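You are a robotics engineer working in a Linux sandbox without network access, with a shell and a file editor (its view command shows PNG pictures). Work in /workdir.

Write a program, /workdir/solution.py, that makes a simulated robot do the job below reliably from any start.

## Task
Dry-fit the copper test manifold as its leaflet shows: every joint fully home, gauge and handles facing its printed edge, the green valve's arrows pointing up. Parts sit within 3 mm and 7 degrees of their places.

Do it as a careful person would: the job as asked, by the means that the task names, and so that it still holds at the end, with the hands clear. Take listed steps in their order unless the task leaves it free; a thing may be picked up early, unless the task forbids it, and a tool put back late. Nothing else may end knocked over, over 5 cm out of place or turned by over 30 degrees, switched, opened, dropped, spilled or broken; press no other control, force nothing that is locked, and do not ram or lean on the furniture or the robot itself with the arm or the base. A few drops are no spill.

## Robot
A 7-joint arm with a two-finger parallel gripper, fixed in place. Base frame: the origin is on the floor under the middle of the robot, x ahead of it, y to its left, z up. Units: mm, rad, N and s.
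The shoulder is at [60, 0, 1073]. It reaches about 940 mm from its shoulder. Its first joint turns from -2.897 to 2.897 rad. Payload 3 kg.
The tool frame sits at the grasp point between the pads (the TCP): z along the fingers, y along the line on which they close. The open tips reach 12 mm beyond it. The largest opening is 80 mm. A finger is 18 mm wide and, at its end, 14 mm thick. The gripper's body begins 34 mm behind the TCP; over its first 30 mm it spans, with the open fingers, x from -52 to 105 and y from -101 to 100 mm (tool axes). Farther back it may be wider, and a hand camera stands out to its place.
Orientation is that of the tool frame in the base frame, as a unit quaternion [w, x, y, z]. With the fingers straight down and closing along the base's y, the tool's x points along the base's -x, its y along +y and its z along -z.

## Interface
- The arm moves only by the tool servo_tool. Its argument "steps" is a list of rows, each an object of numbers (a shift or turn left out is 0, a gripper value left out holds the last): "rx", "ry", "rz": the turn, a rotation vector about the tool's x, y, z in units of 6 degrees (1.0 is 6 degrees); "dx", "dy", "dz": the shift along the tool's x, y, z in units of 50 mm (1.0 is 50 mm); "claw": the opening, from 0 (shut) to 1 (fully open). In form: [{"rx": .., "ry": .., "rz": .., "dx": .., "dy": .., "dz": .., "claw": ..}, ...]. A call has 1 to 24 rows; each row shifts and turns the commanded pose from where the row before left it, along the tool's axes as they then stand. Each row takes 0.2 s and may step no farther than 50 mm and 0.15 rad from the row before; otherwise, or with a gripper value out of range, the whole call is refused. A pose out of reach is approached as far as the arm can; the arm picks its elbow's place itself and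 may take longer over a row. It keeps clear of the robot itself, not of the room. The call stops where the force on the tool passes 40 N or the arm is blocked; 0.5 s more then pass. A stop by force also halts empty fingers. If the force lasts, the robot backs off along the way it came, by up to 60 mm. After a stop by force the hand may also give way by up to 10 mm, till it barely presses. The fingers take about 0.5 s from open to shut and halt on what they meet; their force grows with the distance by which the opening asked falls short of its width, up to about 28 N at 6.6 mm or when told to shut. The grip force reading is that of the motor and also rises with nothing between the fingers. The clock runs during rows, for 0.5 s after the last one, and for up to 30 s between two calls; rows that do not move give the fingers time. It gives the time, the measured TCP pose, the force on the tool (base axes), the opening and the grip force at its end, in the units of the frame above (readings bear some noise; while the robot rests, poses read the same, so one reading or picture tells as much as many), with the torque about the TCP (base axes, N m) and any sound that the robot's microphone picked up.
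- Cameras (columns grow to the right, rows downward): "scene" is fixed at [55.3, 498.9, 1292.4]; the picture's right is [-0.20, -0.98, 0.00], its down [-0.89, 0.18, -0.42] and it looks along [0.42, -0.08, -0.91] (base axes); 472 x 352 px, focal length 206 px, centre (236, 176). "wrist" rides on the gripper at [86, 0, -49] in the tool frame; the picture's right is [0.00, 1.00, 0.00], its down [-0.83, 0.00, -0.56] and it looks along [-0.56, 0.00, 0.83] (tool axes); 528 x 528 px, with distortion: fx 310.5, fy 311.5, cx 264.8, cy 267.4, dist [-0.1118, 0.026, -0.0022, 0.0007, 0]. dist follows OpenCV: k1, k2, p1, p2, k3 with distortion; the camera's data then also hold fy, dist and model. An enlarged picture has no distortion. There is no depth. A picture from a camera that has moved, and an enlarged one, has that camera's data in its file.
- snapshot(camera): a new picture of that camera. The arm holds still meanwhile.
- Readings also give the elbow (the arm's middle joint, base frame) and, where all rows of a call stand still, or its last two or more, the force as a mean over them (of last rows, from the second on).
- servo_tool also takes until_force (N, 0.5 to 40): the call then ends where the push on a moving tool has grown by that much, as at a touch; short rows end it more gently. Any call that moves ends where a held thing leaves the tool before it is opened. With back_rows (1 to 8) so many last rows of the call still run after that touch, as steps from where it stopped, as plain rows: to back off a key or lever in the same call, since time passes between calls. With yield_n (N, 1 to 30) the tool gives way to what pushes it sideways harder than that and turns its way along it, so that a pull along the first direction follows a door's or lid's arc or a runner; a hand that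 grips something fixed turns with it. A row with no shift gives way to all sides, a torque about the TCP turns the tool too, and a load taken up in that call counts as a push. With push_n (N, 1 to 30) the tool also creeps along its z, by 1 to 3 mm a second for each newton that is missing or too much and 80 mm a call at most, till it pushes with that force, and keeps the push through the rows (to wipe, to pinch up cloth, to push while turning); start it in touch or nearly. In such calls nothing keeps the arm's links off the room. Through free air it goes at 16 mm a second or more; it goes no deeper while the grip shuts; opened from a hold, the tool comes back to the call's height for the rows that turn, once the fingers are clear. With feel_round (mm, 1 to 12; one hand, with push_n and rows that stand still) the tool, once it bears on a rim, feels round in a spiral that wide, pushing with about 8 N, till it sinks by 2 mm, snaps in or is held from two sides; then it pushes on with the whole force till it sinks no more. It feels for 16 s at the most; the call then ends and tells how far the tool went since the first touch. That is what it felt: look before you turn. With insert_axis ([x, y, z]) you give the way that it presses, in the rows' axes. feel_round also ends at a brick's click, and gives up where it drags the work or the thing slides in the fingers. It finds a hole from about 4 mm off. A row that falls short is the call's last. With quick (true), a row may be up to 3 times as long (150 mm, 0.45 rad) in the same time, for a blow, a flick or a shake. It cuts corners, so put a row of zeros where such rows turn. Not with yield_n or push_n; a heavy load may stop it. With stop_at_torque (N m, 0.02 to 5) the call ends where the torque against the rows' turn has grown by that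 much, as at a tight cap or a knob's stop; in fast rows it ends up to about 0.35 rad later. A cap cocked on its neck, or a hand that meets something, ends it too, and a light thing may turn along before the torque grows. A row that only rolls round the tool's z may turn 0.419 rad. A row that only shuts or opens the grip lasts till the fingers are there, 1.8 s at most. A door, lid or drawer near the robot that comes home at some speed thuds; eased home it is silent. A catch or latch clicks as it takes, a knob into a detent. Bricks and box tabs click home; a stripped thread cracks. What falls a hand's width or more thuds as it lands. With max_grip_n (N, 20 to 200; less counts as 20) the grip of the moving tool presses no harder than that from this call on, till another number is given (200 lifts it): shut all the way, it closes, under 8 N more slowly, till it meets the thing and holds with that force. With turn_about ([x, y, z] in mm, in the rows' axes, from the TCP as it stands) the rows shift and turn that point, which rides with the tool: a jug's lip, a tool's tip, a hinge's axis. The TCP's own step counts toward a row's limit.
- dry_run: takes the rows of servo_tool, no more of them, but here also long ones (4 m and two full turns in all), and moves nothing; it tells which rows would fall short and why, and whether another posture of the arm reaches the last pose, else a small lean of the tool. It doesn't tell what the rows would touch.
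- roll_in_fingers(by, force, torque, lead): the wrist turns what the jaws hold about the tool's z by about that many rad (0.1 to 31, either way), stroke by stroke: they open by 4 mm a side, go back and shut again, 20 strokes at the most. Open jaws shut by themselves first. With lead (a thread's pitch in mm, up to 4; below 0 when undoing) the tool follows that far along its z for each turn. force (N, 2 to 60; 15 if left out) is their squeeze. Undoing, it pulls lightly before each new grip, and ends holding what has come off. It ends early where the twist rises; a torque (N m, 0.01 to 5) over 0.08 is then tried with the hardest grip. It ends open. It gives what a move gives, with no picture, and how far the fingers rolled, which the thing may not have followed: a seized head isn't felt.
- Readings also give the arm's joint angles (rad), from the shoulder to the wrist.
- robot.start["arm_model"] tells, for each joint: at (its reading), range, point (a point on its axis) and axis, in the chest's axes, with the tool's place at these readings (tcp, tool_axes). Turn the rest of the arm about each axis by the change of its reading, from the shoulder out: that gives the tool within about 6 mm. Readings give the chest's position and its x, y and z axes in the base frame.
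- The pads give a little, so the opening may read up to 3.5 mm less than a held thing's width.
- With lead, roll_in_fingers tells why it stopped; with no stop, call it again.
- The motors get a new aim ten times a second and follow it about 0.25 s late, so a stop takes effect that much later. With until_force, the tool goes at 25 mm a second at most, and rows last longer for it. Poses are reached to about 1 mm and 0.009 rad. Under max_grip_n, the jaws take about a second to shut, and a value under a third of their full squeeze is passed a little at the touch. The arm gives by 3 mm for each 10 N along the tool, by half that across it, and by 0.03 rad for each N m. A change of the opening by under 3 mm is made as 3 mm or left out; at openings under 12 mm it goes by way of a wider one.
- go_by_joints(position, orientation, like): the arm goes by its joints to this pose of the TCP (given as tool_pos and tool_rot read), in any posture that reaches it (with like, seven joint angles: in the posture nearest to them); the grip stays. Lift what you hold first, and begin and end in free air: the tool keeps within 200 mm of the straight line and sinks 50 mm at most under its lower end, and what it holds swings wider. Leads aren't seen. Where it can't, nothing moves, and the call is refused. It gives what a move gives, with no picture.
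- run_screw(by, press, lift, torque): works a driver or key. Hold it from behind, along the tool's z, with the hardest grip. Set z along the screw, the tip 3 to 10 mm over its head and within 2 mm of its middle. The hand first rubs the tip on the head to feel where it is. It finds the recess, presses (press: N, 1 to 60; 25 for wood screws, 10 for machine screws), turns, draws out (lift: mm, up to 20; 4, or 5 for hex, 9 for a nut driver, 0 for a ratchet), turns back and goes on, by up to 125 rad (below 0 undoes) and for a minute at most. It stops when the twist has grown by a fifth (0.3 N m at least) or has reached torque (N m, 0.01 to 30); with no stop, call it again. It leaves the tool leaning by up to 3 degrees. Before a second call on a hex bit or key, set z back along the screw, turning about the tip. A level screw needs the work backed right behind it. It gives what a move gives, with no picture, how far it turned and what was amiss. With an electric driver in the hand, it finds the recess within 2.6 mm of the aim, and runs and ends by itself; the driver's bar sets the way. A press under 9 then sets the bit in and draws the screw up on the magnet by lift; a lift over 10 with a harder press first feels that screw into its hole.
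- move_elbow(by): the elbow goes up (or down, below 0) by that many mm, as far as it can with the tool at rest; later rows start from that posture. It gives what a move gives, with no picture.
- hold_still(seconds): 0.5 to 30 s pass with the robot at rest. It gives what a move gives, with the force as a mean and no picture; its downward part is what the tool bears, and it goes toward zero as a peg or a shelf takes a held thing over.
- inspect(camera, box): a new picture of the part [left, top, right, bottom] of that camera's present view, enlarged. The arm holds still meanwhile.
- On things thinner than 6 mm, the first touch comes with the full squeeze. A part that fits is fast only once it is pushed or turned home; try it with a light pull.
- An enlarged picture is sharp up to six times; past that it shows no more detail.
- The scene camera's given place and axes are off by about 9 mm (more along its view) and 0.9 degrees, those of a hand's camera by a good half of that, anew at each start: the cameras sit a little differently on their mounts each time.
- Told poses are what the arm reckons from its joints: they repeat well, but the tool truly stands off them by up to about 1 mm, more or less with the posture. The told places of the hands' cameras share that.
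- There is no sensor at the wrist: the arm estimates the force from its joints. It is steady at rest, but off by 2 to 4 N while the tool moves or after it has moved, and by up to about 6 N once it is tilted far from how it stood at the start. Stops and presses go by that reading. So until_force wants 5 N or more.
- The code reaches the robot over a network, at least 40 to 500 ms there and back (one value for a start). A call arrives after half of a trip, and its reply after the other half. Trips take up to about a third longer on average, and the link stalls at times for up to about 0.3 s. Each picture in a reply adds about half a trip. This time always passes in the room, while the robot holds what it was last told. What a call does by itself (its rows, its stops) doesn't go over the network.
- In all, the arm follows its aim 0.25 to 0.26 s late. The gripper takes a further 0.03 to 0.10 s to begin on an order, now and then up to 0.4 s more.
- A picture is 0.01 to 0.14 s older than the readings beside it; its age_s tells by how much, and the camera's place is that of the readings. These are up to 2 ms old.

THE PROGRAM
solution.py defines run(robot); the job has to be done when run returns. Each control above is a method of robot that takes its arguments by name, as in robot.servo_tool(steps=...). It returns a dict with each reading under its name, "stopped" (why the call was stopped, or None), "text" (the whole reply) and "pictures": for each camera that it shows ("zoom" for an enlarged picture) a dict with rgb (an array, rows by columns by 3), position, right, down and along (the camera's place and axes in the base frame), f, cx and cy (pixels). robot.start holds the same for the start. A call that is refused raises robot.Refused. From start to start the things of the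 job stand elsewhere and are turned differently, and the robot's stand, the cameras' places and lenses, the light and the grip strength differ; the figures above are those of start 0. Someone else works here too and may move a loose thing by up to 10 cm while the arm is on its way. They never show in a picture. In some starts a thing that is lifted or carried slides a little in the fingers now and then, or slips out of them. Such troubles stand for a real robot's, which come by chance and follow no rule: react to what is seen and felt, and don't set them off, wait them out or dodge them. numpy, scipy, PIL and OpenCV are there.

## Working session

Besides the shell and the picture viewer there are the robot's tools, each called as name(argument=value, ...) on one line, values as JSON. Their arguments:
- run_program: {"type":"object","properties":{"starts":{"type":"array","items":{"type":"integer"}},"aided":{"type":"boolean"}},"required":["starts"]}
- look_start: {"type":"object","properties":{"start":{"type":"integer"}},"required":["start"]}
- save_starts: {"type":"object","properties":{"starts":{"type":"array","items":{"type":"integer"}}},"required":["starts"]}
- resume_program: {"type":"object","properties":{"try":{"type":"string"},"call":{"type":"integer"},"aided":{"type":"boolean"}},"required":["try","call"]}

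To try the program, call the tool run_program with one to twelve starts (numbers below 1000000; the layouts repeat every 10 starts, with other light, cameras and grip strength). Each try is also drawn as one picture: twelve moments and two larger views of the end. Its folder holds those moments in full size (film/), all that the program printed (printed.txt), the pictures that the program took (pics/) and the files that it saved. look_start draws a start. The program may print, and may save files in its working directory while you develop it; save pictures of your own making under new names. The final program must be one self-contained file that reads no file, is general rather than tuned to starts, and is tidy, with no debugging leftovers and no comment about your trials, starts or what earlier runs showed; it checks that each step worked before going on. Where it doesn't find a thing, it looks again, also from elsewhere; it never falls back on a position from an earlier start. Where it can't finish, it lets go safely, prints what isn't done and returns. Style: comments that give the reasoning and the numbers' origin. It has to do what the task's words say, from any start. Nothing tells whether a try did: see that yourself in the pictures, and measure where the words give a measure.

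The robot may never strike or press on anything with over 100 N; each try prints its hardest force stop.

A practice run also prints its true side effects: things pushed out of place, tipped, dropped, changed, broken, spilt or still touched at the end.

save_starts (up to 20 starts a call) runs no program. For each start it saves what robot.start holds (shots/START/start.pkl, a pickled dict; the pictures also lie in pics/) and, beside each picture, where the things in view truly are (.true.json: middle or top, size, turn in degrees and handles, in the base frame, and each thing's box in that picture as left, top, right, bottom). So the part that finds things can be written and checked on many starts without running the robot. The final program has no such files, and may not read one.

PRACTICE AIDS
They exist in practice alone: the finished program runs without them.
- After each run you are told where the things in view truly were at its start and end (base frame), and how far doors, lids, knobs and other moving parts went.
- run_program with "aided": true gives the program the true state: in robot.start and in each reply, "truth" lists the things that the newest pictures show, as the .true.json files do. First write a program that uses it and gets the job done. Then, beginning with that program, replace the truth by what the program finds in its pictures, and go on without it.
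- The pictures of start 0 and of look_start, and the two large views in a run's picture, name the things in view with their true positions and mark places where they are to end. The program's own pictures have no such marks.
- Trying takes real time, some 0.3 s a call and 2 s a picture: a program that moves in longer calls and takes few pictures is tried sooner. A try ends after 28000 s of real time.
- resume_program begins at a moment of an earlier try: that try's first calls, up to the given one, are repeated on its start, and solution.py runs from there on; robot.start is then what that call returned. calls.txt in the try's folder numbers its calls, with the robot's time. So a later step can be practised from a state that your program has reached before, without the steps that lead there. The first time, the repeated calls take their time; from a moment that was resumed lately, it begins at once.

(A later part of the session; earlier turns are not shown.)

```bash
cd /workdir; ls; wc -l src/*.py dev/*.py; cat dev/build.sh; cat src/a_geom.py src/b_models.py
```

```text
dev
pics
runs
shots
solution.py
src
start0
view
   278 src/a_geom.py
   212 src/b_models.py
   243 src/c_view.py
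   128 src/d_arm.py
   205 src/e_search.py
   262 src/f_scene.py
   217 src/g_plan.py
   157 src/h_arm.py
   484 src/i_job.py
   101 dev/dlib.py
    58 dev/hooks.py
    11 dev/ls_truth.py
    72 dev/mfit.py
    15 dev/mont.py
    39 dev/t.py
    21 dev/t2.py
    26 dev/t3.py
     9 dev/truth.py
     8 dev/v.py
    42 dev/x1.py
    50 dev/x2lib.py
    56 dev/xlib.py
  2694 total
#!/bin/bash
cd /workdir; cat src/*.py dev/hooks.py $@ > solution.py; python -c "import ast;ast.parse(open('solution.py').read())"
from functools import lru_cache
from itertools import count

import cv2
import numpy as np
from scipy import ndimage
from scipy.spatial import cKDTree
from scipy.spatial.transform import Rotation

# ----------------------------------------------------------------------------- geometry
# A pose is a 4 x 4 matrix; lengths are in mm and angles in rad.

X, Y, Z = np.eye(3)
CUBE = np.array([[x, y, z] for x in (-1, 1) for y in (-1, 1) for z in (-1, 1)], float)


def unit(v):
    v = np.asarray(v, float)
    return v / np.maximum(np.linalg.norm(v, axis=-1, keepdims=True), 1e-12)


def rot(vector):
    return Rotation.from_rotvec(np.array(vector, float)).as_matrix()


def rotvec(R):
    return Rotation.from_matrix(R).as_rotvec()


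def pose(R=np.eye(3), p=(0, 0, 0)):
    R, p = np.asarray(R, float), np.asarray(p, float)
    T = np.zeros(np.broadcast_shapes(R.shape[:-2], p.shape[:-1]) + (4, 4))
    T[..., :3, :3], T[..., :3, 3], T[..., 3, 3] = R, p, 1
    return T


def inverse(T):
    Rt = np.swapaxes(T[..., :3, :3], -1, -2)
    return pose(Rt, -(Rt @ T[..., :3, 3:])[..., 0])


def apply(T, points):
    return np.asarray(points, float) @ np.swapaxes(T[..., :3, :3], -1, -2) + (
        T[:3, 3] if T.ndim == 2 else T[..., None, :3, 3])


def shifted(T, by):
    return pose(T[..., :3, :3], T[..., :3, 3] + by)


def frame_along(axis):
    """Some rotation whose z is the given axis."""
    z = unit(axis)
    x = unit(np.cross(Y if abs(z[1]) < 0.9 else X, z))
    return np.column_stack([x, np.cross(z, x), z])


def angle_between(a, b):
    return np.arccos(np.clip(np.sum(unit(a) * unit(b), -1), -1, 1))


def wrap(angle):
    return (angle + np.pi) % (2 * np.pi) - np.pi


def heading(v):
    return np.arctan2(v[1], v[0])


class Cone:
    """A cone or cylinder from a to b. `rims` lists the circles (0 at a, 1 at b; radius) that
    show as edges; `sides` is False where the true outline is not round (a hexagon, say); `bore`
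    is the radius of a hole along it."""

    def __init__(self, a, b, ra, rb, colour, rims=None, sides=True, bore=-np.inf):
        a, b = np.array(a, float), np.array(b, float)
        self.frame, self.length = pose(frame_along(b - a), a), np.linalg.norm(b - a)
        self.ra, self.rb, self.bore, self.colour, self.sides = ra, rb, bore, colour, sides
        self.rims = [(0, ra), (1, rb)] if rims is None else rims
        self.into = inverse(self.frame)
        self.corners = apply(self.frame, CUBE * [max(ra, rb), max(ra, rb), self.length / 2] + Z * self.length / 2)

    def distance(self, points):
        q = apply(self.into, points)
        z, off = q[..., 2], np.hypot(q[..., 0], q[..., 1])
        radius = self.ra + (self.rb - self.ra) * np.clip(z / self.length, 0, 1)
        u, v = np.maximum(off - radius, self.bore - off), np.abs(z - self.length / 2) - self.length / 2
        return np.hypot(np.maximum(u, 0), np.maximum(v, 0)) + np.minimum(np.maximum(u, v), 0)

    def entry(self, eye, rays):
        """The least t at which eye + t * ray is inside; infinite where the ray misses."""
        o, d = apply(self.into, eye), rays @ self.frame[:3, :3]
        k = (self.rb - self.ra) / self.length
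        r, dz = self.ra + k * o[2], np.where(np.abs(d[:, 2]) < 1e-9, 1e-9, d[:, 2])
        a = d[:, 0] ** 2 + d[:, 1] ** 2 - (k * dz) ** 2
        a = np.where(np.abs(a) < 1e-9, 1e-9, a)
        b = o[0] * d[:, 0] + o[1] * d[:, 1] - r * k * dz
        square = b * b - a * (o[0] ** 2 + o[1] ** 2 - r * r)
        root = np.sqrt(np.maximum(square, 0))
        t0, t1 = (-b - root) / a, (-b + root) / a
        # A ray steeper than the cone's side stays inside it toward the wide end.
        near = np.where((a < 0) & (k * dz < 0), -np.inf, t0)
        far = np.where((a < 0) & (k * dz > 0), np.inf, t1)
        s0, s1 = -o[2] / dz, (self.length - o[2]) / dz
        near, far = np.maximum(near, np.minimum(s0, s1)), np.minimum(far, np.maximum(s0, s1))
        return np.where((square > 0) & (near < far) & (near > 0), near, np.inf)

    def edges(self, eye, pitch):
        """Points on the rims and on the outline as seen from the eye, with their tangents."""
        points, tangents = [np.zeros((0, 3))], [np.zeros((0, 3))]
        for end, r in self.rims:
            t = np.linspace(0, 2 * np.pi, max(8, int(2 * np.pi * r / pitch)), endpoint=False)
            points.append(np.column_stack([r * np.cos(t), r * np.sin(t), 0 * t + end * self.length]))
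            tangents.append(np.column_stack([-np.sin(t), np.cos(t), 0 * t]))
        o, k = apply(self.into, eye), (self.rb - self.ra) / self.length
        cosine = (self.ra + k * o[2]) / max(np.hypot(o[0], o[1]), 1e-6)
        if self.sides and abs(cosine) < 0.98:
            n = max(1, int(self.length / pitch))
            z = (np.arange(n) + 0.5) / n * self.length
            for t in heading(o) + np.array([1, -1]) * np.arccos(cosine):
                out = np.array([np.cos(t), np.sin(t), 0])
                points.append(np.outer(self.ra + k * z, out) + np.outer(z, Z))
                tangents.append(np.tile(unit(k * out + Z), (n, 1)))
        return apply(self.frame, np.vstack(points)), np.vstack(tangents) @ self.frame[:3, :3].T

    def surface(self, pitch):
        rings = [(self.ra + (self.rb - self.ra) * s, s * self.length)
                 for s in np.linspace(0, 1, int(np.ceil(self.length / pitch)) + 1)]
        rings += [(r, z) for top, z in ((self.ra, 0), (self.rb, self.length))
                  for r in np.arange(top - pitch, 0, -pitch)]
        points = []
        for r, z in rings:
            t = np.linspace(0, 2 * np.pi, int(np.ceil(2 * np.pi * r / pitch)), endpoint=False)
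            points.append(np.column_stack([r * np.cos(t), r * np.sin(t), 0 * t + z]))
        return apply(self.frame, np.vstack(points))


class Box:
    """A box between two corners, given in `frame`, with its edges rounded by `r`."""

    def __init__(self, low, high, colour, frame=np.eye(4), sides=True, r=0.0):
        low, high = np.array(low, float), np.array(high, float)
        self.frame = frame @ pose(p=(low + high) / 2)
        self.half, self.colour, self.sides, self.r = np.abs(high - low) / 2, colour, sides, r
        self.into, self.corners = inverse(self.frame), apply(self.frame, CUBE * self.half)

    def distance(self, points):
        q = np.abs(apply(self.into, points)) - self.half
        return np.linalg.norm(np.maximum(q, 0), axis=-1) + np.minimum(q.max(-1), 0)

    def entry(self, eye, rays):
        o, d = apply(self.into, eye), rays @ self.frame[:3, :3]
        d = np.where(np.abs(d) < 1e-9, 1e-9, d)
        half = self.half - 0.3 * self.r     # the largest sharp box inside the rounded one
        a, b = (-half - o) / d, (half - o) / d
        near, far = np.minimum(a, b).max(1), np.maximum(a, b).min(1)
        return np.where((near < far) & (near > 0), near, np.inf)

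    def edges(self, eye, pitch):
        points, tangents, core = [np.zeros((0, 3))], [np.zeros((0, 3))], self.half - self.r
        for i, along in enumerate(np.eye(3) if self.sides else []):
            n = max(1, int(2 * core[i] / pitch))
            for corner in np.roll([(0, 1, 1), (0, 1, -1), (0, -1, 1), (0, -1, -1)], i, 1):
                out = unit(np.cross(along, apply(self.into, eye) - corner * core))
                out *= np.sign(out @ corner)
                # A rounded edge shows only where it's the outline.
                if self.r == 0 or (out * corner).min() >= 0:
                    points.append((corner + np.outer((2 * np.arange(n) + 1) / n - 1, along)) * core + self.r * out)
                    tangents.append(np.tile(along, (n, 1)))
        return apply(self.frame, np.vstack(points)), np.vstack(tangents) @ self.frame[:3, :3].T

    def surface(self, pitch):
        axes = [np.linspace(-h, h, int(np.ceil(2 * h / pitch)) + 1) for h in self.half]
        grid = np.stack(np.meshgrid(*axes), -1).reshape(-1, 3)
        return apply(self.frame, grid[(np.abs(grid) > self.half - 1e-6).any(1)])


class Tube:
    """A bent round bar, as a string of balls that lie close together along its spine."""

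    def __init__(self, spine, r, colour):
        self.spine, self.r, self.colour, self.tree = spine, r, colour, cKDTree(spine)
        self.along = unit(np.gradient(spine, axis=0))
        self.step = np.linalg.norm(np.diff(spine, axis=0), axis=1).mean()
        self.corners = np.where(CUBE > 0, spine.max(0) + r, spine.min(0) - r)

    def distance(self, points):
        return self.tree.query(points)[0] - self.r

    def entry(self, eye, rays):
        a, b = np.sum(rays ** 2, 1)[:, None], rays @ (self.spine - eye).T
        square = b * b - a * (np.sum((self.spine - eye) ** 2, 1) - self.r ** 2)
        return np.where((square > 0) & (b > 0), (b - np.sqrt(np.abs(square))) / a, np.inf).min(1)

    def rings(self, axes, pitch, n):
        """Spine points a pitch apart, and n directions round each, square to its axis."""
        pick, turn = np.s_[::max(1, round(pitch / self.step))], np.linspace(0, 2 * np.pi, n, endpoint=False)
        u = unit(np.cross(axes[pick], (0.01, 1, 0.02)))
        out = np.cos(turn)[:, None, None] * u + np.sin(turn)[:, None, None] * np.cross(unit(axes[pick]), u)
        return self.spine[pick], self.along[pick], out

    def edges(self, eye, pitch):
        """Of each ball's outline, the bits that its neighbours leave bare."""
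        centres, along, out = self.rings(self.spine - eye, pitch, 32)
        bare = np.abs(np.sum(out * along, -1)) < 0.1
        return (centres + self.r * out)[bare], unit(np.cross(out, centres - eye))[bare]

    def surface(self, pitch):
        centres, _, out = self.rings(self.along, pitch, int(2 * np.pi * self.r / pitch) + 1)
        return (centres + self.r * out).reshape(-1, 3)


class Shape:
    """A rigid union of cones, boxes and tubes."""

    def __init__(self, solids):
        self.solids, self.skins, self.grid = solids, {}, None
        corners = np.vstack([s.corners for s in solids])
        self.centre, self.half = (corners.max(0) + corners.min(0)) / 2, (corners.max(0) - corners.min(0)) / 2
        self.reach = np.linalg.norm(corners - self.centre, axis=1).max()

    def distance(self, points):
        return np.min([s.distance(points) for s in self.solids], axis=0)

    def gap(self, xyz, apron=20, pitch=2):
        """The distance again, but quick for many points, given as three rows: within the apron
        it's read from a grid, and farther off it's taken to the bounding box."""
        xyz = xyz - np.float32(self.centre[:, None])
        gap = (np.abs(xyz) - np.float32(self.half[:, None])).max(0)
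        near = np.flatnonzero(gap < apron)
        if len(self.solids) == 1:
            gap[near] = self.distance(xyz[:, near].T + self.centre)
        elif len(near):
            corner = self.half + apron
            if self.grid is None:
                nodes = np.moveaxis(np.indices((2 * corner / pitch).astype(int) + 2), 0, -1)
                self.grid = np.array([self.distance(self.centre - corner + pitch * layer) for layer in nodes])
            gap[near] = ndimage.map_coordinates(self.grid, (xyz[:, near] + corner[:, None]) / pitch, order=1)
        return gap

    def entries(self, eye, rays):
        return np.array([s.entry(eye, rays) for s in self.solids])

    def hides(self, eye, points, slack=0.6):
        """Which points lie more than the slack behind the surface, seen from the eye."""
        rays = points - eye
        length = np.linalg.norm(rays, axis=1)
        hidden = np.zeros(len(points), bool)
        near = np.linalg.norm(np.cross(rays, self.centre - eye), axis=1) < self.reach * length
        if near.any():
            hidden[near] = (1 - self.entries(eye, rays[near]).min(0)) * length[near] > slack
        return hidden

    def edges(self, eye, pitch):
        """The edge points that the shape itself doesn't hide, with their tangents."""
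        found = [s.edges(eye, pitch) for s in self.solids]
        points, tangents = (np.vstack(column) for column in zip(*found))
        # A ray along an outline only grazes its own cone, so it's aimed a hair to each side.
        aside = 0.05 * unit(np.cross(points - eye, tangents))
        seen = ~(self.hides(eye, points + aside) & self.hides(eye, points - aside))
        return points[seen], tangents[seen]

    def skin(self, pitch):
        """Points on the outer surface, about a pitch apart."""
        if pitch not in self.skins:
            points = np.vstack([s.surface(pitch) for s in self.solids])
            self.skins[pitch] = points[self.distance(points) > -0.3]
        return self.skins[pitch]


def spread_out(points, n):
    """So many of the points, each as far as can be from those before it."""
    far, chosen = np.linalg.norm(points - points.mean(0), axis=1), []
    for _ in range(n):
        chosen.append(points[far.argmax()])
        away = np.linalg.norm(points - chosen[-1], axis=1)
        far = away if len(chosen) == 1 else np.minimum(far, away)
    return np.array(chosen)


# ----------------------------------------------------------------------------- models
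# Sizes were measured on the things themselves, in pictures rectified to a millimetre grid.
# A part's frame has its origin at the foot of its axis, z up as it is fitted, and its handle
# or face toward -y.

GREY, COPPER, BRASS, BLUE, RED, GREEN, BLACK, WOOD, TAN, PAPER, ANY = range(11)
JOINT = 18.0        # how deep every pipe goes into its socket


def round_z(z0, z1, r, colour, x=0.0, y=0.0, r1=None, **more):
    return Cone((x, y, z0), (x, y, z1), r, r if r1 is None else r1, colour, **more)


def round_y(y0, y1, r, colour, z, **more):
    return Cone((0, y0, z), (0, y1, z), r, r, colour, **more)


def socket(mouth, floor, colour, r=10.5, x=0.0, chamfered=True):
    """A socket shows two circles at its mouth: the outside, and the 16 mm bore or its chamfer."""
    rims = [(0.015, r - 0.1), (0, 9.2)] if chamfered else [(0, r), (0, 8.1)]
    return round_z(mouth, floor, r, colour, x, rims=rims, bore=8.1)


NUT = dict(rims=[], sides=False)    # a hexagon's outline depends on how it's turned


class Site:
    """A stretch of a part, from a to b, that the pads can close on, `width` apart: along `across`,
    or from any side if that is None. `cost` ranks it against the part's other sites."""

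    def __init__(self, a, b, width, cost=0.0, across=None):
        self.a, self.b = (Z * end if np.isscalar(end) else np.array(end, float) for end in (a, b))
        self.width, self.cost, self.across = width, cost, across


class Kind:
    """One kind of thing. `mark` is the colour to seek it by; `spins` says that a turn about its
    axis makes no difference; `twin` is the half turn after which it looks and works the same."""

    def __init__(self, name, solids, mark, sites=(), spins=False, twin=None, slouch=0.0):
        self.name, self.shape, self.mark, self.sites, self.spins = name, Shape(solids), mark, sites, spins
        self.height = self.shape.skin(3)[:, 2].max()
        self.same = [np.eye(4)] + ([] if twin is None else [self.flip(twin)])
        self.standing = rot(X * slouch)     # how it stands on a flat top
        self.lying = rot(X * np.pi / 2) @ rot(np.outer((0, 2, 1, 3)[:4 if spins else 2], Z) * np.pi / 2)
        self.probes = spread_out(self.shape.skin(5), 48)    # they stand in for it in quick checks

    def flip(self, axis):
        middle = Z * self.height / 2
        return pose(rot(np.pi * axis), middle - rot(np.pi * axis) @ middle)


class Thing:
    """A thing of some kind at a pose in the base frame; `merit` (0 to 1) is how well it matched
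    the pictures in which it was found."""

    def __init__(self, kind, where, merit=1.0):
        self.kind, self.pose, self.merit = kind, where, merit

    @property
    def centre(self):
        return apply(self.pose, self.kind.shape.centre)

    def skin(self, pitch):
        return apply(self.pose, self.kind.shape.skin(pitch))

    def distance(self, points):
        return gap(np.asarray(points), [self], np.inf)


def gap(points, things, within=20):
    """How far each point is from the nearest of these things; it's right up to `within`, at least."""
    xyz = np.ascontiguousarray(points.reshape(-1, 3).T, np.float32)
    least, low, high = np.full(xyz.shape[1], np.inf, np.float32), xyz.min(1), xyz.max(1)
    for thing in things:
        if np.linalg.norm(np.clip(thing.centre, low, high) - thing.centre) < thing.kind.shape.reach + within:
            into = np.float32(inverse(thing.pose))
            np.minimum(least, thing.kind.shape.gap(into[:3, :3] @ xyz + into[:3, 3:]), out=least)
    return least.reshape(points.shape[:-1])


def end_to_end(length):
    """The last resort for a part that lies tight along something."""
    return Site((-7, 0, length / 2), (7, 0, length / 2), length, 2.5, across=Z)


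def riser(name, length):
    tube = round_z(0, length, 7.95, COPPER, rims=[(0, 7.95), (1, 7.95), (0, 7.0), (1, 7.0)])
    sites = [Site(max(length - 45, length / 2 - 10), length, 16)]
    sites += [Site(length / 2 - 15, length - 30, 16, 0.3)] if length > 100 else []
    sites += [end_to_end(length)] if length < 70 else []
    return Kind(name, [tube], COPPER, sites, spins=True, twin=Y)


def arch(degrees):
    """Points on the middle line of the return bend."""
    turn = np.radians(degrees)
    return np.stack([37.5 * np.cos(turn), 0 * turn, 20.2 + 37.5 * np.sin(turn)], -1)


def handwheel():
    """The middle line of the red wheel's rim, which has six lobes."""
    turn = np.linspace(0, 2 * np.pi, 85)
    radius = 19.2 + 2.0 * np.cos(6 * turn) + 0.8 * np.cos(12 * turn)
    return np.column_stack([radius * np.cos(turn), 0 * turn - 55.5, 28 + radius * np.sin(turn)])


SHORT, MEDIUM, LONG = riser('short riser', 50), riser('medium riser', 75), riser('long riser', 147)
COCK = Kind('ball cock', [
    socket(0, 20, GREY), socket(60, 40, GREY), round_z(19.2, 40.8, 14, GREY),
    round_y(-13, -23, 6, GREY, 30, rims=[]), Box((-6.4, -31.9, 9), (6.4, -22.1, 51), BLUE, r=2.9)], BLUE,
    [Site(42, 60, 21, 0.2), Site(18, 42, 28), Site((0, -9, 18), (0, -9, 42), 46, 0.6, across=Y), end_to_end(60)],
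    twin=Y)
WHEEL = Kind('wheel valve', [
    socket(0, 20, BRASS, 10.2, chamfered=False), socket(56, 36, BRASS, 10.2, chamfered=False),
    round_y(12, 8, 10, BRASS, 28, **NUT), round_y(8, -13, 14, BRASS, 28, rims=[]),
    round_y(-13, -21.4, 14.6, BRASS, 28, rims=[(1, 14.6)]), round_y(-21, -24.5, 13, BRASS, 28, **NUT),
    round_y(-24, -30, 8.4, BRASS, 28, rims=[]), round_y(-30, -41, 9.7, BRASS, 28, **NUT),
    round_y(-41, -47, 3.5, BRASS, 28, **NUT), round_y(-46.5, -51, 6.6, RED, 28, rims=[(0, 6.6)]),
    round_y(-51, -56, 16, ANY, 28, **NUT), Tube(handwheel(), 4.4, RED)], RED,
    [Site(44, 56, 21), Site((0, 6, 28), (0, -20, 28), 28.5, 0.2), end_to_end(56)], twin=Y, slouch=0.05)
CHECK = Kind('check valve', [
    socket(0, 20, BRASS), socket(58, 38, BRASS), round_z(18.7, 20, 13, BRASS, **NUT),
    round_z(20, 38, 13.25, GREEN), round_z(38, 39.3, 13, BRASS, **NUT)], GREEN,
    [Site(40, 58, 21, 0.2), Site(0, 18, 21, 0.2), Site(18, 40, 26), end_to_end(58)], spins=True)
TAIL = Kind('hose tail', [
    round_z(0, 21, 7.9, BRASS, rims=[(0, 7.9)]), round_z(21, 31, 10.8, BRASS, **NUT),
    round_z(31, 50, 5.4, BRASS, rims=[(1, 4.7), (1, 3.0)])], BRASS,
    [Site(21, 31, 22), Site(31, 50, 11, 0.5), Site(0, 21, 16, 0.8), end_to_end(50)], spins=True)
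SILENCER = Kind('silencer', [
    socket(0, 18, BRASS), round_z(18, 25, 11.8, BRASS, **NUT),
    round_z(25, 50.5, 11, TAN, r1=7, rims=[(1, 6.7)])], BRASS,
    [Site(18, 25, 24), Site(0, 18, 21, 0.8), end_to_end(51)], spins=True)
GAUGE = Kind('gauge', [
    socket(0, 18, BRASS), round_z(18, 25, 11.8, BRASS, **NUT), round_z(25, 31, 7, BRASS, **NUT),
    round_y(-10, 10.2, 24.9, BLACK, 54.8), round_y(-11.5, -10, 24.5, GREY, 54.8, rims=[(0, 23.4)], sides=False)], BLACK,
    [Site(48, 72, 22, across=Y), Site((0, -10, 55), (0, 10, 55), 50, 0.4), Site(0, 18, 21, 1.0)])
BEND = Kind('return bend', [Tube(arch(np.linspace(0, 180, 48)), 8.25, COPPER)] + [
    round_z(0, 18.6, 10.1, COPPER, x, rims=[(0.02, 10), (1, 10.1), (0, 8.1)], bore=8.1) for x in (-37.5, 37.5)], COPPER,
            [Site(arch(t - 12), arch(t + 12), 16.5, cost) for t, cost in ((90, 0), (50, 0.8), (15, 1.0))]
            + [Site((37.5, 0, 0), (37.5, 0, 19), 20, 1.0)], twin=Z)

# The manifold's frame lies on the bench under the middle socket: x runs from the capped end,
# and the printed edge is at -y.
SOCKETS = (-150.0, -75.0, 0.0, 75.0, 150.0)
MANIFOLD = Kind('manifold', [
    Box((-199.9, -44.8, -0.5), (199.9, 44.8, 17.8), GREY),
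    Cone((-185, 0, 31), (0, 0, 31), 8.3, 8.3, COPPER, rims=[]),
    Cone((75, 0, 31), (150, 0, 31), 8.3, 8.3, COPPER, rims=[]),
    Cone((-202, 0, 31), (-184, 0, 31), 10, 10, BRASS, **NUT)]
    + [socket(59.6, 28, COPPER, 10, x, chamfered=False) for x in SOCKETS]
    + [Cone((x - 18.5, 0, 31), (x + 18.5, 0, 31), 9.8, 9.8, COPPER, rims=[]) for x in SOCKETS[:2]]
    + [Box((x - 7, -y, 18), (x + 7, y, z), ANY, sides=False)
       for x in (-112.5, -37.5, 112.5) for y, z in ((10, 42), (27, 24))]
    + [round_z(18, 21.5, 4.3, ANY, x, y, rims=[(0.3, 4.3)], sides=False)
       for x in (-188, 188) for y in (-33, 33)], COPPER)


def pegs(*places):
    return [round_z(18, 34, 7, TAN, x, y, rims=[(1, 7)]) for x, y in places]


PIPE_BOARD = Kind('pipe board', [Box((-82.5, -125, 0), (82.5, 125, 18), WOOD)] + pegs((-37.5, -90), (37.5, -90))
                  + [round_z(18, 33.5, 12, BLACK, x, y, rims=[(1, 12)], bore=8.5)
                     for x in (-55, 0, 55) for y in (-25, 35, 95)], WOOD)
FITTINGS_BOARD = Kind('fittings board', [Box((-85, -135, 0), (85, 135, 18), WOOD)] + pegs(
    (-39.5, 99), (45, 100), (-44, 30.5), (41, 35), (-45, -84), (40, -94.5)), WOOD)
# An A3 sheet that leans back by 30 degrees.
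LEAFLET = Kind('leaflet', [Box((-210, 0, 5), (210, 3, 303), PAPER, pose(rot(-X * np.pi / 6)))], PAPER)
PARTS = (SHORT, MEDIUM, LONG, COCK, WHEEL, CHECK, TAIL, SILENCER, GAUGE, BEND)


class Slot:
    """A place in the assembly. It stands on other slots, or on a socket given by its number."""

    def __init__(self, kind, *on):
        self.kind, self.below = kind, [slot for slot in on if isinstance(slot, Slot)]
        self.columns = [slot.columns[0] for slot in self.below] or list(on)
        # The sockets' mouths are 60 mm above the bench.
        self.foot = max([slot.foot + slot.kind.height for slot in self.below], default=60) - JOINT
        along = np.array([SOCKETS[column - 1] for column in self.columns])
        self.pose, self.joints = pose(p=(along.mean(), 0, self.foot)), along - along.mean()
        self.name = f"the {kind.name} over socket {' and '.join(map(str, self.columns))}"


def leaflet_steps():
    """The slots in the leaflet's order. Within a step the low parts come first, so that the hand
    doesn't have to work beside a tall one."""
    r1, r5, r2, r3, r4 = Slot(SHORT, 1), Slot(SHORT, 5), Slot(MEDIUM, 2), Slot(MEDIUM, 3), Slot(LONG, 4)
    v1, v5, v2, v3 = Slot(COCK, r1), Slot(COCK, r5), Slot(WHEEL, r2), Slot(CHECK, r3)
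    s1, s5, tail, s3 = Slot(SHORT, v1), Slot(SHORT, v5), Slot(TAIL, v2), Slot(SHORT, v3)
    return [r1, r5, r2, r3, r4, v1, v5, v2, v3, s1, s5, tail, s3,
            Slot(SILENCER, s5), Slot(GAUGE, s1), Slot(BEND, s3, r4)]


SLOTS = leaflet_steps()


def fingers(opening, pad=0.0):
    """The two fingers in the tool's frame, in slices, since they spread toward the palm."""
    return [Box((-x - pad, side * (opening / 2 - pad), z0 - pad), (x + pad, side * (opening / 2 + y + pad), z1 + pad), ANY)
            for side in (1, -1)
            for x, y, z0, z1 in ((9, 14.5, -10, 12), (10.5, 20, -20, -10), (10.5, 26.5, -36, -20))]


# The rest of the hand in the tool's frame: palm, motor box, camera, its bracket, wrist flange.
PALM = [Box((-22, -103, -55), (22, 110, -34), ANY), Box((-32, -103, -105), (32, 110, -55), ANY),
        Box((-52, -26, -100), (-30, 26, -42), ANY), Box((68, -19, -76), (106, 19, -34), ANY),
        Box((20, -9, -105), (80, 9, -55), ANY), round_z(-210, -105, 46, ANY),
        Box((-30, -90, -170), (30, 0, -105), ANY)]
```

```bash
cd /workdir; cat src/c_view.py src/d_arm.py
```

```text
# ----------------------------------------------------------------------------- pictures

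def told_pose(picture):
    axes = np.column_stack([picture[k] for k in ('right', 'down', 'along')])
    return pose(Rotation.from_matrix(axes).as_matrix(), picture['position'])


def ramp(value, zero, one):
    return np.clip((value - zero) / (one - zero), 0, 1)


class Camera:
    """What all pictures of the hand camera share."""

    def __init__(self, in_tool):
        self.in_tool = in_tool      # its told pose in the tool's frame
        self.error = np.eye(4)      # its true pose, seen from the told one
        self.cast = np.zeros(2)     # the tint that it gives the grey bench

    def take(self, picture, opening):
        """The picture as a View, with the lens's distortion taken out and the fingers masked."""
        rgb, usable = picture['rgb'], np.ones(picture['rgb'].shape[:2], np.uint8)
        K = np.array([[picture['f'], 0, picture['cx'] - 0.5],
                      [0, picture.get('fy', picture['f']), picture['cy'] - 0.5], [0, 0, 1]])
        if picture.get('dist') is not None:
            border = len(rgb) // 20     # room for the edges, which barrel distortion drew in
            lens, K = K, K + [[0, 0, border], [0, 0, border], [0, 0, 0]]
            size = tuple(int(n) + 2 * border for n in rgb.shape[1::-1])
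            maps = cv2.initUndistortRectifyMap(lens, np.array(picture['dist'], float), None, K, size, cv2.CV_32FC1)
            rgb = cv2.remap(rgb, *maps, cv2.INTER_CUBIC, borderMode=cv2.BORDER_REPLICATE)
            usable = cv2.remap(usable, *maps, cv2.INTER_NEAREST)
        return View(self, rgb, K, told_pose(picture), usable, opening)


class View:
    """A pinhole picture with the pose and opening of the gripper that took it."""

    def __init__(self, camera, rgb, K, told, usable, opening):
        self.camera, self.rgb, self.K, self.told = camera, rgb, K, told
        self.usable, self.opening = usable, opening
        self.tool = told @ inverse(camera.in_tool)
        self.size = np.array(rgb.shape[1::-1])

    @property
    def pose(self):
        return self.told @ self.camera.error

    @property
    def eye(self):
        return self.pose[:3, 3]

    @property
    def matrix(self):
        return self.K @ inverse(self.pose)[:3]

    def pixels(self, points):
        """Pixels of points in the camera's frame; far outside for those behind the lens."""
        uvw = points @ self.K.T
        return np.where(uvw[..., 2:] < 20, -1e4, uvw[..., :2] / np.maximum(uvw[..., 2:], 20))

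    def project(self, points):
        return self.pixels(apply(inverse(self.pose), points))

    def rays(self, uv):
        """Directions in the base frame through these pixels, each one unit deep."""
        return np.column_stack([uv, np.ones(len(uv))]) @ (self.pose[:3, :3] @ np.linalg.inv(self.K)).T

    def inside(self, uv, margin=1):
        return ((uv >= margin) & (uv <= self.size - 1 - margin)).all(-1)

    def scale(self, point):
        """Pixels per mm at a point."""
        return self.K[0, 0] / max(apply(inverse(self.pose), point)[2], 20)

    def clear(self, pad=1.5):
        """Where the picture shows the room: inside the lens's field and beside the fingers."""
        mask, into = self.usable.copy(), inverse(self.camera.in_tool @ self.camera.error)
        for box in fingers(self.opening, pad):
            uv = self.pixels(apply(into, box.corners))
            cv2.fillConvexPoly(mask, cv2.convexHull(np.clip(uv, -9e3, 9e3).astype(np.int32)), 0)
        return mask

    def sees(self, points):
        return sample(self.clear(), self.project(points)) > 0

    def resized(self, gain, low=0, high=None):
        """The picture, or its part between two corners, enlarged by the gain."""
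        low, high = low + np.zeros(2, int), self.size if high is None else high
        size = np.maximum(np.round((high - low) * gain), 8).astype(int)
        window = np.s_[low[1]:high[1], low[0]:high[0]]
        rgb = cv2.resize(self.rgb[window], tuple(size), interpolation=cv2.INTER_AREA if gain < 1 else cv2.INTER_CUBIC)
        usable = cv2.resize(self.usable[window], tuple(size), interpolation=cv2.INTER_NEAREST)
        gain, move = size / (high - low), np.eye(3)
        move[:2] = np.column_stack([np.diag(gain), (0.5 - low) * gain - 0.5])
        return View(self.camera, rgb, move @ self.K, self.told, usable, self.opening)

    def around(self, point, radius, scale):
        """The part of the picture within the radius of a point, at so many pixels per mm."""
        own, middle = self.scale(point), self.project(point)
        low = np.clip(middle - 1.2 * radius * own, 0, self.size - 8).astype(int)
        return self.resized(scale / own, low, np.clip(middle + 1.2 * radius * own, low + 8, self.size).astype(int))

    def tint(self):
        """Red and blue against green, as logarithms: these don't change with light or shadow.
        The offset keeps the noise of dark pixels small."""
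        level = np.log(self.rgb + np.float32(8))
        return level[..., [0, 2]] - level[..., 1:2] - np.float32(self.camera.cast)

    def colours(self):
        """How well each pixel fits each colour, from 0 to 1. Hue tells the materials apart; blur
        against the bench only lowers the strength, so that may be low unless wood is close."""
        tint = self.tint()
        strength, hue = cv2.cartToPolar(*cv2.split(tint), angleInDegrees=True)
        light = self.rgb.max(2).astype(np.float32)

        def band(low, high, soft):
            return ramp(np.abs((hue - (low + high) / 2 + 180) % 360 - 180), (high - low) / 2 + soft, (high - low) / 2)

        fits = np.ones((ANY + 1,) + light.shape, np.float32)
        fits[COPPER] = band(-44, -20, 7) * ramp(strength, 0.15, 0.3)
        fits[BRASS] = np.maximum(band(-90, -58, 6) * ramp(strength, 0.55, 0.7),
                                 band(-90, -69, 5) * ramp(strength, 0.2, 0.35))
        fits[BLUE] = band(110, 150, 15) * ramp(strength, 0.15, 0.35)
        fits[RED] = band(-8, 20, 8) * ramp(strength, 0.3, 0.6)
        fits[GREEN] = band(-190, -125, 15) * ramp(strength, 0.5, 0.75)
        fits[BLACK] = ramp(light, 75, 50) * ramp(strength, 0.45, 0.3)
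        fits[WOOD] = band(-63, -52, 6) * ramp(strength, 0.2, 0.3) * ramp(strength, 0.7, 0.55)
        fits[TAN] = band(-80, -54, 6) * ramp(strength, 0.2, 0.35)
        fits[PAPER] = band(-100, -55, 15) * ramp(strength, 0.02, 0.04) * ramp(strength, 0.14, 0.1)
        fits[GREY] = ramp(strength, 0.22, 0.12) * ramp(light, 40, 70) * (1 - 0.65 * fits[PAPER])
        return fits

    def tones(self):
        """Brightness and two colour differences. Colour counts more, since glints on the metal
        make strong edges of brightness where the shape has none."""
        mix = np.array([[0.2, 0.2, 0.2], [1, -1, 0], [0, 1, -1]], np.float32)
        return cv2.GaussianBlur(self.rgb.astype(np.float32) @ mix.T, (0, 0), 0.7)

    def grain(self):
        """Direction of the edges as (cos, sin) of twice the normal's angle; its length tends to
        1 at any edge well above the noise, so that faint and strong edges count alike."""
        tones = self.tones()
        gx, gy = (cv2.Sobel(tones, cv2.CV_32F, *d, scale=0.125) for d in ((1, 0), (0, 1)))
        xx, xy, yy = (gx * gx).sum(2), (gx * gy).sum(2), (gy * gy).sum(2)
        return np.stack([xx - yy, 2 * xy]) / (xx + yy + 3 + 4 * np.median(xx + yy))

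    def render(self, things):
        """The depth and colour of the nearest of these things at each pixel."""
        step = 1 if self.size.max() < 250 else 2
        depth = np.full(-(-self.size[::-1] // step), np.inf, np.float32)
        colour = np.full(depth.shape, -1, np.int8)
        for thing in things:
            T = inverse(thing.pose)
            eye, camera = apply(T, self.eye), inverse(T @ self.pose)
            for solid in thing.kind.shape.solids:
                uv = self.pixels(apply(camera, solid.corners)) / step
                if (uv[:, 0] < -4e3).all():
                    continue
                low, high = np.maximum(uv.min(0), 0).astype(int), np.minimum(uv.max(0) + 2, depth.shape[::-1]).astype(int)
                if (uv[:, 0] < -4e3).any():
                    low, high = (0, 0), depth.shape[::-1]
                if high[0] > low[0] and high[1] > low[1]:
                    window = np.s_[low[1]:high[1], low[0]:high[0]]
                    v, u = np.mgrid[window]
                    rays = self.rays(np.column_stack([u.ravel(), v.ravel()]) * step + (step - 1) / 2)
                    t = solid.entry(eye, rays @ T[:3, :3].T).reshape(u.shape)
                    colour[window][t < depth[window]] = solid.colour
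                    depth[window] = np.minimum(depth[window], t)
        return [m.repeat(step, 0).repeat(step, 1)[:self.size[1], :self.size[0]] for m in (depth, colour)]


def sample(image, uv):
    """Bilinear values at any array of pixels; zero outside the picture."""
    flat = np.asarray(uv, np.float32).reshape(-1, 2)
    rows = max(1, -(-len(flat) // 1024))
    grid = np.resize(flat, (rows, 1024, 2)) if len(flat) else np.zeros((1, 1, 2), np.float32)
    out = cv2.remap(image, grid, None, cv2.INTER_LINEAR)
    return out.reshape((-1,) + image.shape[2:])[:len(flat)].reshape(uv.shape[:-1] + image.shape[2:])


class Sight:
    """Model edges to be laid on one view's edges: place(x) takes the model to the camera's
    frame, and outline(x) gives its visible edge points and their tangents."""

    def __init__(self, view, outline, place):
        self.view, self.outline, self.place, self.tones = view, outline, place, view.tones()

    def nearest_edges(self, uv, normal, spread):
        """For each point, the offset along its normal (pixels) to the likeliest edge, and a weight."""
        steps = np.arange(-int(2.5 * spread) - 3, int(2.5 * spread) + 4)
        line = uv[:, None] + steps[:, None] * normal[:, None]
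        aside = np.stack([normal[:, 1], -normal[:, 0]], -1)[:, None]
        profile = sum(sample(self.tones, line + k * aside) for k in (-1.5, 0, 1.5)) / 3
        slope = np.linalg.norm(profile[:, 2:] - profile[:, :-2], axis=2) / 2
        left, mid, right = slope[:, :-2], slope[:, 1:-1], slope[:, 2:]
        strength = mid ** 2 / (mid ** 2 + 2.5 ** 2)
        merit = ((mid >= left) & (mid > right)) * strength * mid ** 0.3
        merit = merit * np.exp(-0.5 * (steps[2:-2] / spread) ** 2) * self.view.inside(line[:, 2:-2], 3)
        i, best = np.arange(len(uv)), merit.argmax(1)
        bend = np.minimum(left[i, best] - 2 * mid[i, best] + right[i, best], -1e-6)
        offset = steps[2:-2][best] + np.clip(0.5 * (left[i, best] - right[i, best]) / bend, -1, 1)
        return offset, strength[i, best] * (merit[i, best] > 0)


def align(sights, start, prior, spreads):
    """Moves the numbers `start` till model edges lie on the pictures' edges. `prior` is how far
    each number may be off, and `spreads` the distances (mm) within which edges are sought, from
    wide to narrow. Gives the numbers and the share of edges that is met."""
    x, prior = np.array(start, float), np.array(prior, float)
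    for spread in spreads:
        outlines = [sight.outline(x) for sight in sights]
        for _ in range(3):
            weights, push = np.diag(1 / prior ** 2), (start - x) / prior ** 2
            met = total = 0
            for sight, (points, tangents) in zip(sights, outlines):
                if len(points) < 5:
                    continue
                view, T = sight.view, sight.place(x)
                uv = view.pixels(apply(T, points))
                along = unit(view.pixels(apply(T, points + 0.2 * tangents)) - uv)
                normal = np.column_stack([-along[:, 1], along[:, 0]])
                scale = view.K[0, 0] / max(apply(T, points)[:, 2].mean(), 20)
                width = max(spread * scale, 0.8)
                offset, weight = sight.nearest_edges(uv, normal, width)
                met += np.sum(weight * (np.abs(offset) < max(0.5 * scale, 1.0)))
                total += len(points)
                # Neighbouring points err together, so each counts as good to 0.6 mm only.
                weight = weight / (1 + (offset / (0.7 * width)) ** 2) ** 2 / max(0.6 * scale, 1.5) ** 2
                J = np.column_stack([
                    np.sum((view.pixels(apply(sight.place(x + step), points)) - uv) * normal, 1) / step.sum()
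                    for step in np.diag(prior * 1e-3)])
                J[np.abs(J).max(1) > 1e4] = 0
                weights += J.T @ (J * weight[:, None])
                push += J.T @ (weight * offset)
            x += np.linalg.solve(weights, push)
    return x, met / max(total, 1)


def nudge(x):
    """Six numbers as a small motion: a shift and a turn."""
    return pose(rot(x[3:6]), x[:3])


# ----------------------------------------------------------------------------- arm

def downward(look, lean=0.0):
    """Fingers down with the camera looking toward the heading `look`; `lean` swings the
    fingertips that way."""
    return rot(Z * look) @ rot(-Y * lean) @ np.diag([-1.0, 1.0, -1.0])


class Chain:
    """The arm's kinematics from the model that the robot reports, for many postures at once."""

    def __init__(self, start):
        model = start['arm_model']
        chest = pose(np.array(start['chest axes']).T, start['chest position'])
        self.at = np.array(model['at'])
        self.low, self.high = np.array(model['range']).T
        self.points = apply(chest, model['point'])
        self.axes = unit(np.array(model['axis']) @ chest[:3, :3].T)
        self.tool = chest @ pose(Rotation.from_matrix(np.array(model['tool_axes']).T).as_matrix(),
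                                 model['tcp'])
        self.shoulder = self.points[0]

    def forward(self, q):
        """The tool's pose, and a point on each joint's axis with that axis."""
        T, points, axes = np.tile(np.eye(4), (len(q), 1, 1)), [], []
        for point, axis, turn in zip(self.points, self.axes, (q - self.at).T):
            points.append(T[:, :3, :3] @ point + T[:, :3, 3])
            axes.append(T[:, :3, :3] @ axis)
            R = rot(np.outer(turn, axis))
            T = T @ pose(R, point - R @ point)
        return T @ self.tool, np.stack(points, 1), np.stack(axes, 1)

    def room(self, q):
        """How far the nearest joint is from its end."""
        return np.minimum(q - self.low, self.high - q).min(-1)

    def solve(self, q, goals, rounds, tidy=0.0):
        """Damped least squares from q toward the goals. With `tidy` the spare freedom keeps the
        elbow up and the joints off their ends. Gives the postures and what is left over (mm,
        a turn counting as its arc at 300 mm)."""
        for i in range(rounds + 1):
            T, points, axes = self.forward(q)
            miss = np.hstack([goals[:, :3, 3] - T[:, :3, 3],
                              300 * rotvec(goals[:, :3, :3] @ np.swapaxes(T[:, :3, :3], 1, 2))])
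            left = np.linalg.norm(miss, axis=1)
            if i == rounds:
                return q, left
            Jt = np.concatenate([np.cross(axes, T[:, None, :3, 3] - points), 300 * axes], 2)
            J = np.swapaxes(Jt, 1, 2)
            undo = Jt @ np.linalg.inv(J @ Jt + np.eye(6) * (25 + 0.02 * left[:, None, None] ** 2))
            wish = np.maximum(self.low + 0.6 - q, 0) - np.maximum(q - self.high + 0.6, 0)
            wish[:, 2] -= 0.4 * q[:, 2]
            wish *= tidy * (i < rounds - 3)
            step = wish + (undo @ (miss[..., None] - J @ wish[..., None]))[..., 0]
            q = np.clip(q + step / np.maximum(np.abs(step).max(1, keepdims=True) / 0.5, 1), self.low, self.high)

    def postures(self, goals):
        """An elbow-up posture for each tool pose and its room; no room where it's out of reach."""
        azimuth = heading((goals[:, :3, 3] - 200 * goals[:, :3, 2] - self.shoulder).T)
        roll = self.roll(goals)
        best, merit = np.zeros((len(goals), 7)), np.full(len(goals), -1.0)
        for wrist in (0.0, 1.2, -1.2):
            q = np.tile([0, 0.3, 0, 2.0, wrist, 0.8, 0], (len(goals), 1))
            q[:, 0], q[:, 6] = azimuth, np.clip(-roll - wrist * 0.7, self.low[6], self.high[6])
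            q, left = self.solve(q, goals, 22, tidy=0.6)
            worth = np.where(left < 1, np.minimum(self.room(q), 0.5) - 0.05 * np.abs(q[:, 2]), -1)
            best[worth > merit], merit = q[worth > merit], np.maximum(merit, worth)
        return best, np.where(merit > -1, self.room(best), 0)

    def polar(self, T):
        """A tool pose as azimuth, radius and height about the shoulder, its lean (two numbers,
        along and across the radius) and its roll. The roll is wrapped opposite the middle of the
        last joint's range, so that going straight between such numbers never winds the wrist up."""
        offset = T[..., :3, 3] - self.shoulder
        azimuth = np.arctan2(offset[..., 1], offset[..., 0])
        R = rot(-azimuth[..., None] * Z) @ T[..., :3, :3]
        lean = unit(np.cross(-Z, R[..., 2])) * angle_between(-Z, R[..., 2])[..., None]
        upright = rot(-lean) @ R
        middle = -(self.low[6] + self.high[6]) / 2
        roll = middle + wrap(np.arctan2(-upright[..., 1, 0], -upright[..., 0, 0]) - middle)
        return np.stack([azimuth, np.hypot(offset[..., 0], offset[..., 1]), T[..., 2, 3],
                         lean[..., 0], lean[..., 1], roll], -1)

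    def roll(self, T):
        return self.polar(T)[..., 5]

    def cartesian(self, numbers):
        azimuth, radius, height, u, v, roll = numbers.T
        R = (rot(np.outer(azimuth, Z)) @ rot(np.column_stack([u, v, 0 * u])) @ rot(np.outer(roll, Z))
             @ downward(0))
        return pose(R, np.column_stack([self.shoulder[0] + radius * np.cos(azimuth),
                                        self.shoulder[1] + radius * np.sin(azimuth), height]))

    def arc(self, a, b, pitch=25.0):
        """Poses from a to b, going round the robot rather than past it."""
        a, b = self.polar(a), self.polar(b)
        span = np.abs(b - a) * [max(a[1], b[1]), 1, 1, 200, 200, 200]
        n = int(np.ceil(max(np.linalg.norm(span[:3]), np.linalg.norm(span[3:]), 1) / pitch))
        return self.cartesian(a + np.outer(np.linspace(0, 1, n + 1), b - a))

    def follow(self, q, path):
        """The postures along a path if the joints move as little as they can; None if it fails."""
        postures, q = [], np.array([q], float)
        for goal in path:
            q, left = self.solve(q, goal[None], 3)
            if left[0] > 3:
                return None
            postures.append(q[0])
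        return np.array(postures)


def line(a, b, pitch=25.0):
    """Poses along the straight way from a to b, a turn counting as its arc at 200 mm."""
    turn, shift = rotvec(b[:3, :3] @ a[:3, :3].T), b[:3, 3] - a[:3, 3]
    n = int(np.ceil(max(np.linalg.norm(shift), 200 * np.linalg.norm(turn), 1e-3) / pitch))
    s = np.linspace(0, 1, n + 1)
    return pose(rot(np.outer(s, turn)) @ a[:3, :3], a[:3, 3] + np.outer(s, shift))


def rows_along(path):
    """servo_tool's rows from pose to pose: shifts in units of 50 mm, turns in units of 6 degrees.
    Steps are split so that none passes a row's limit of 0.15 rad."""
    path = np.concatenate([path[:1]] + [line(a, b, 29)[1:] for a, b in zip(path, path[1:])])
    steps = inverse(path[:-1]) @ path[1:]
    values = np.hstack([steps[:, :3, 3] / 50, rotvec(steps[:, :3, :3]) / np.radians(6)])
    return [dict(zip(('dx', 'dy', 'dz', 'rx', 'ry', 'rz'), map(float, row))) for row in values]
```

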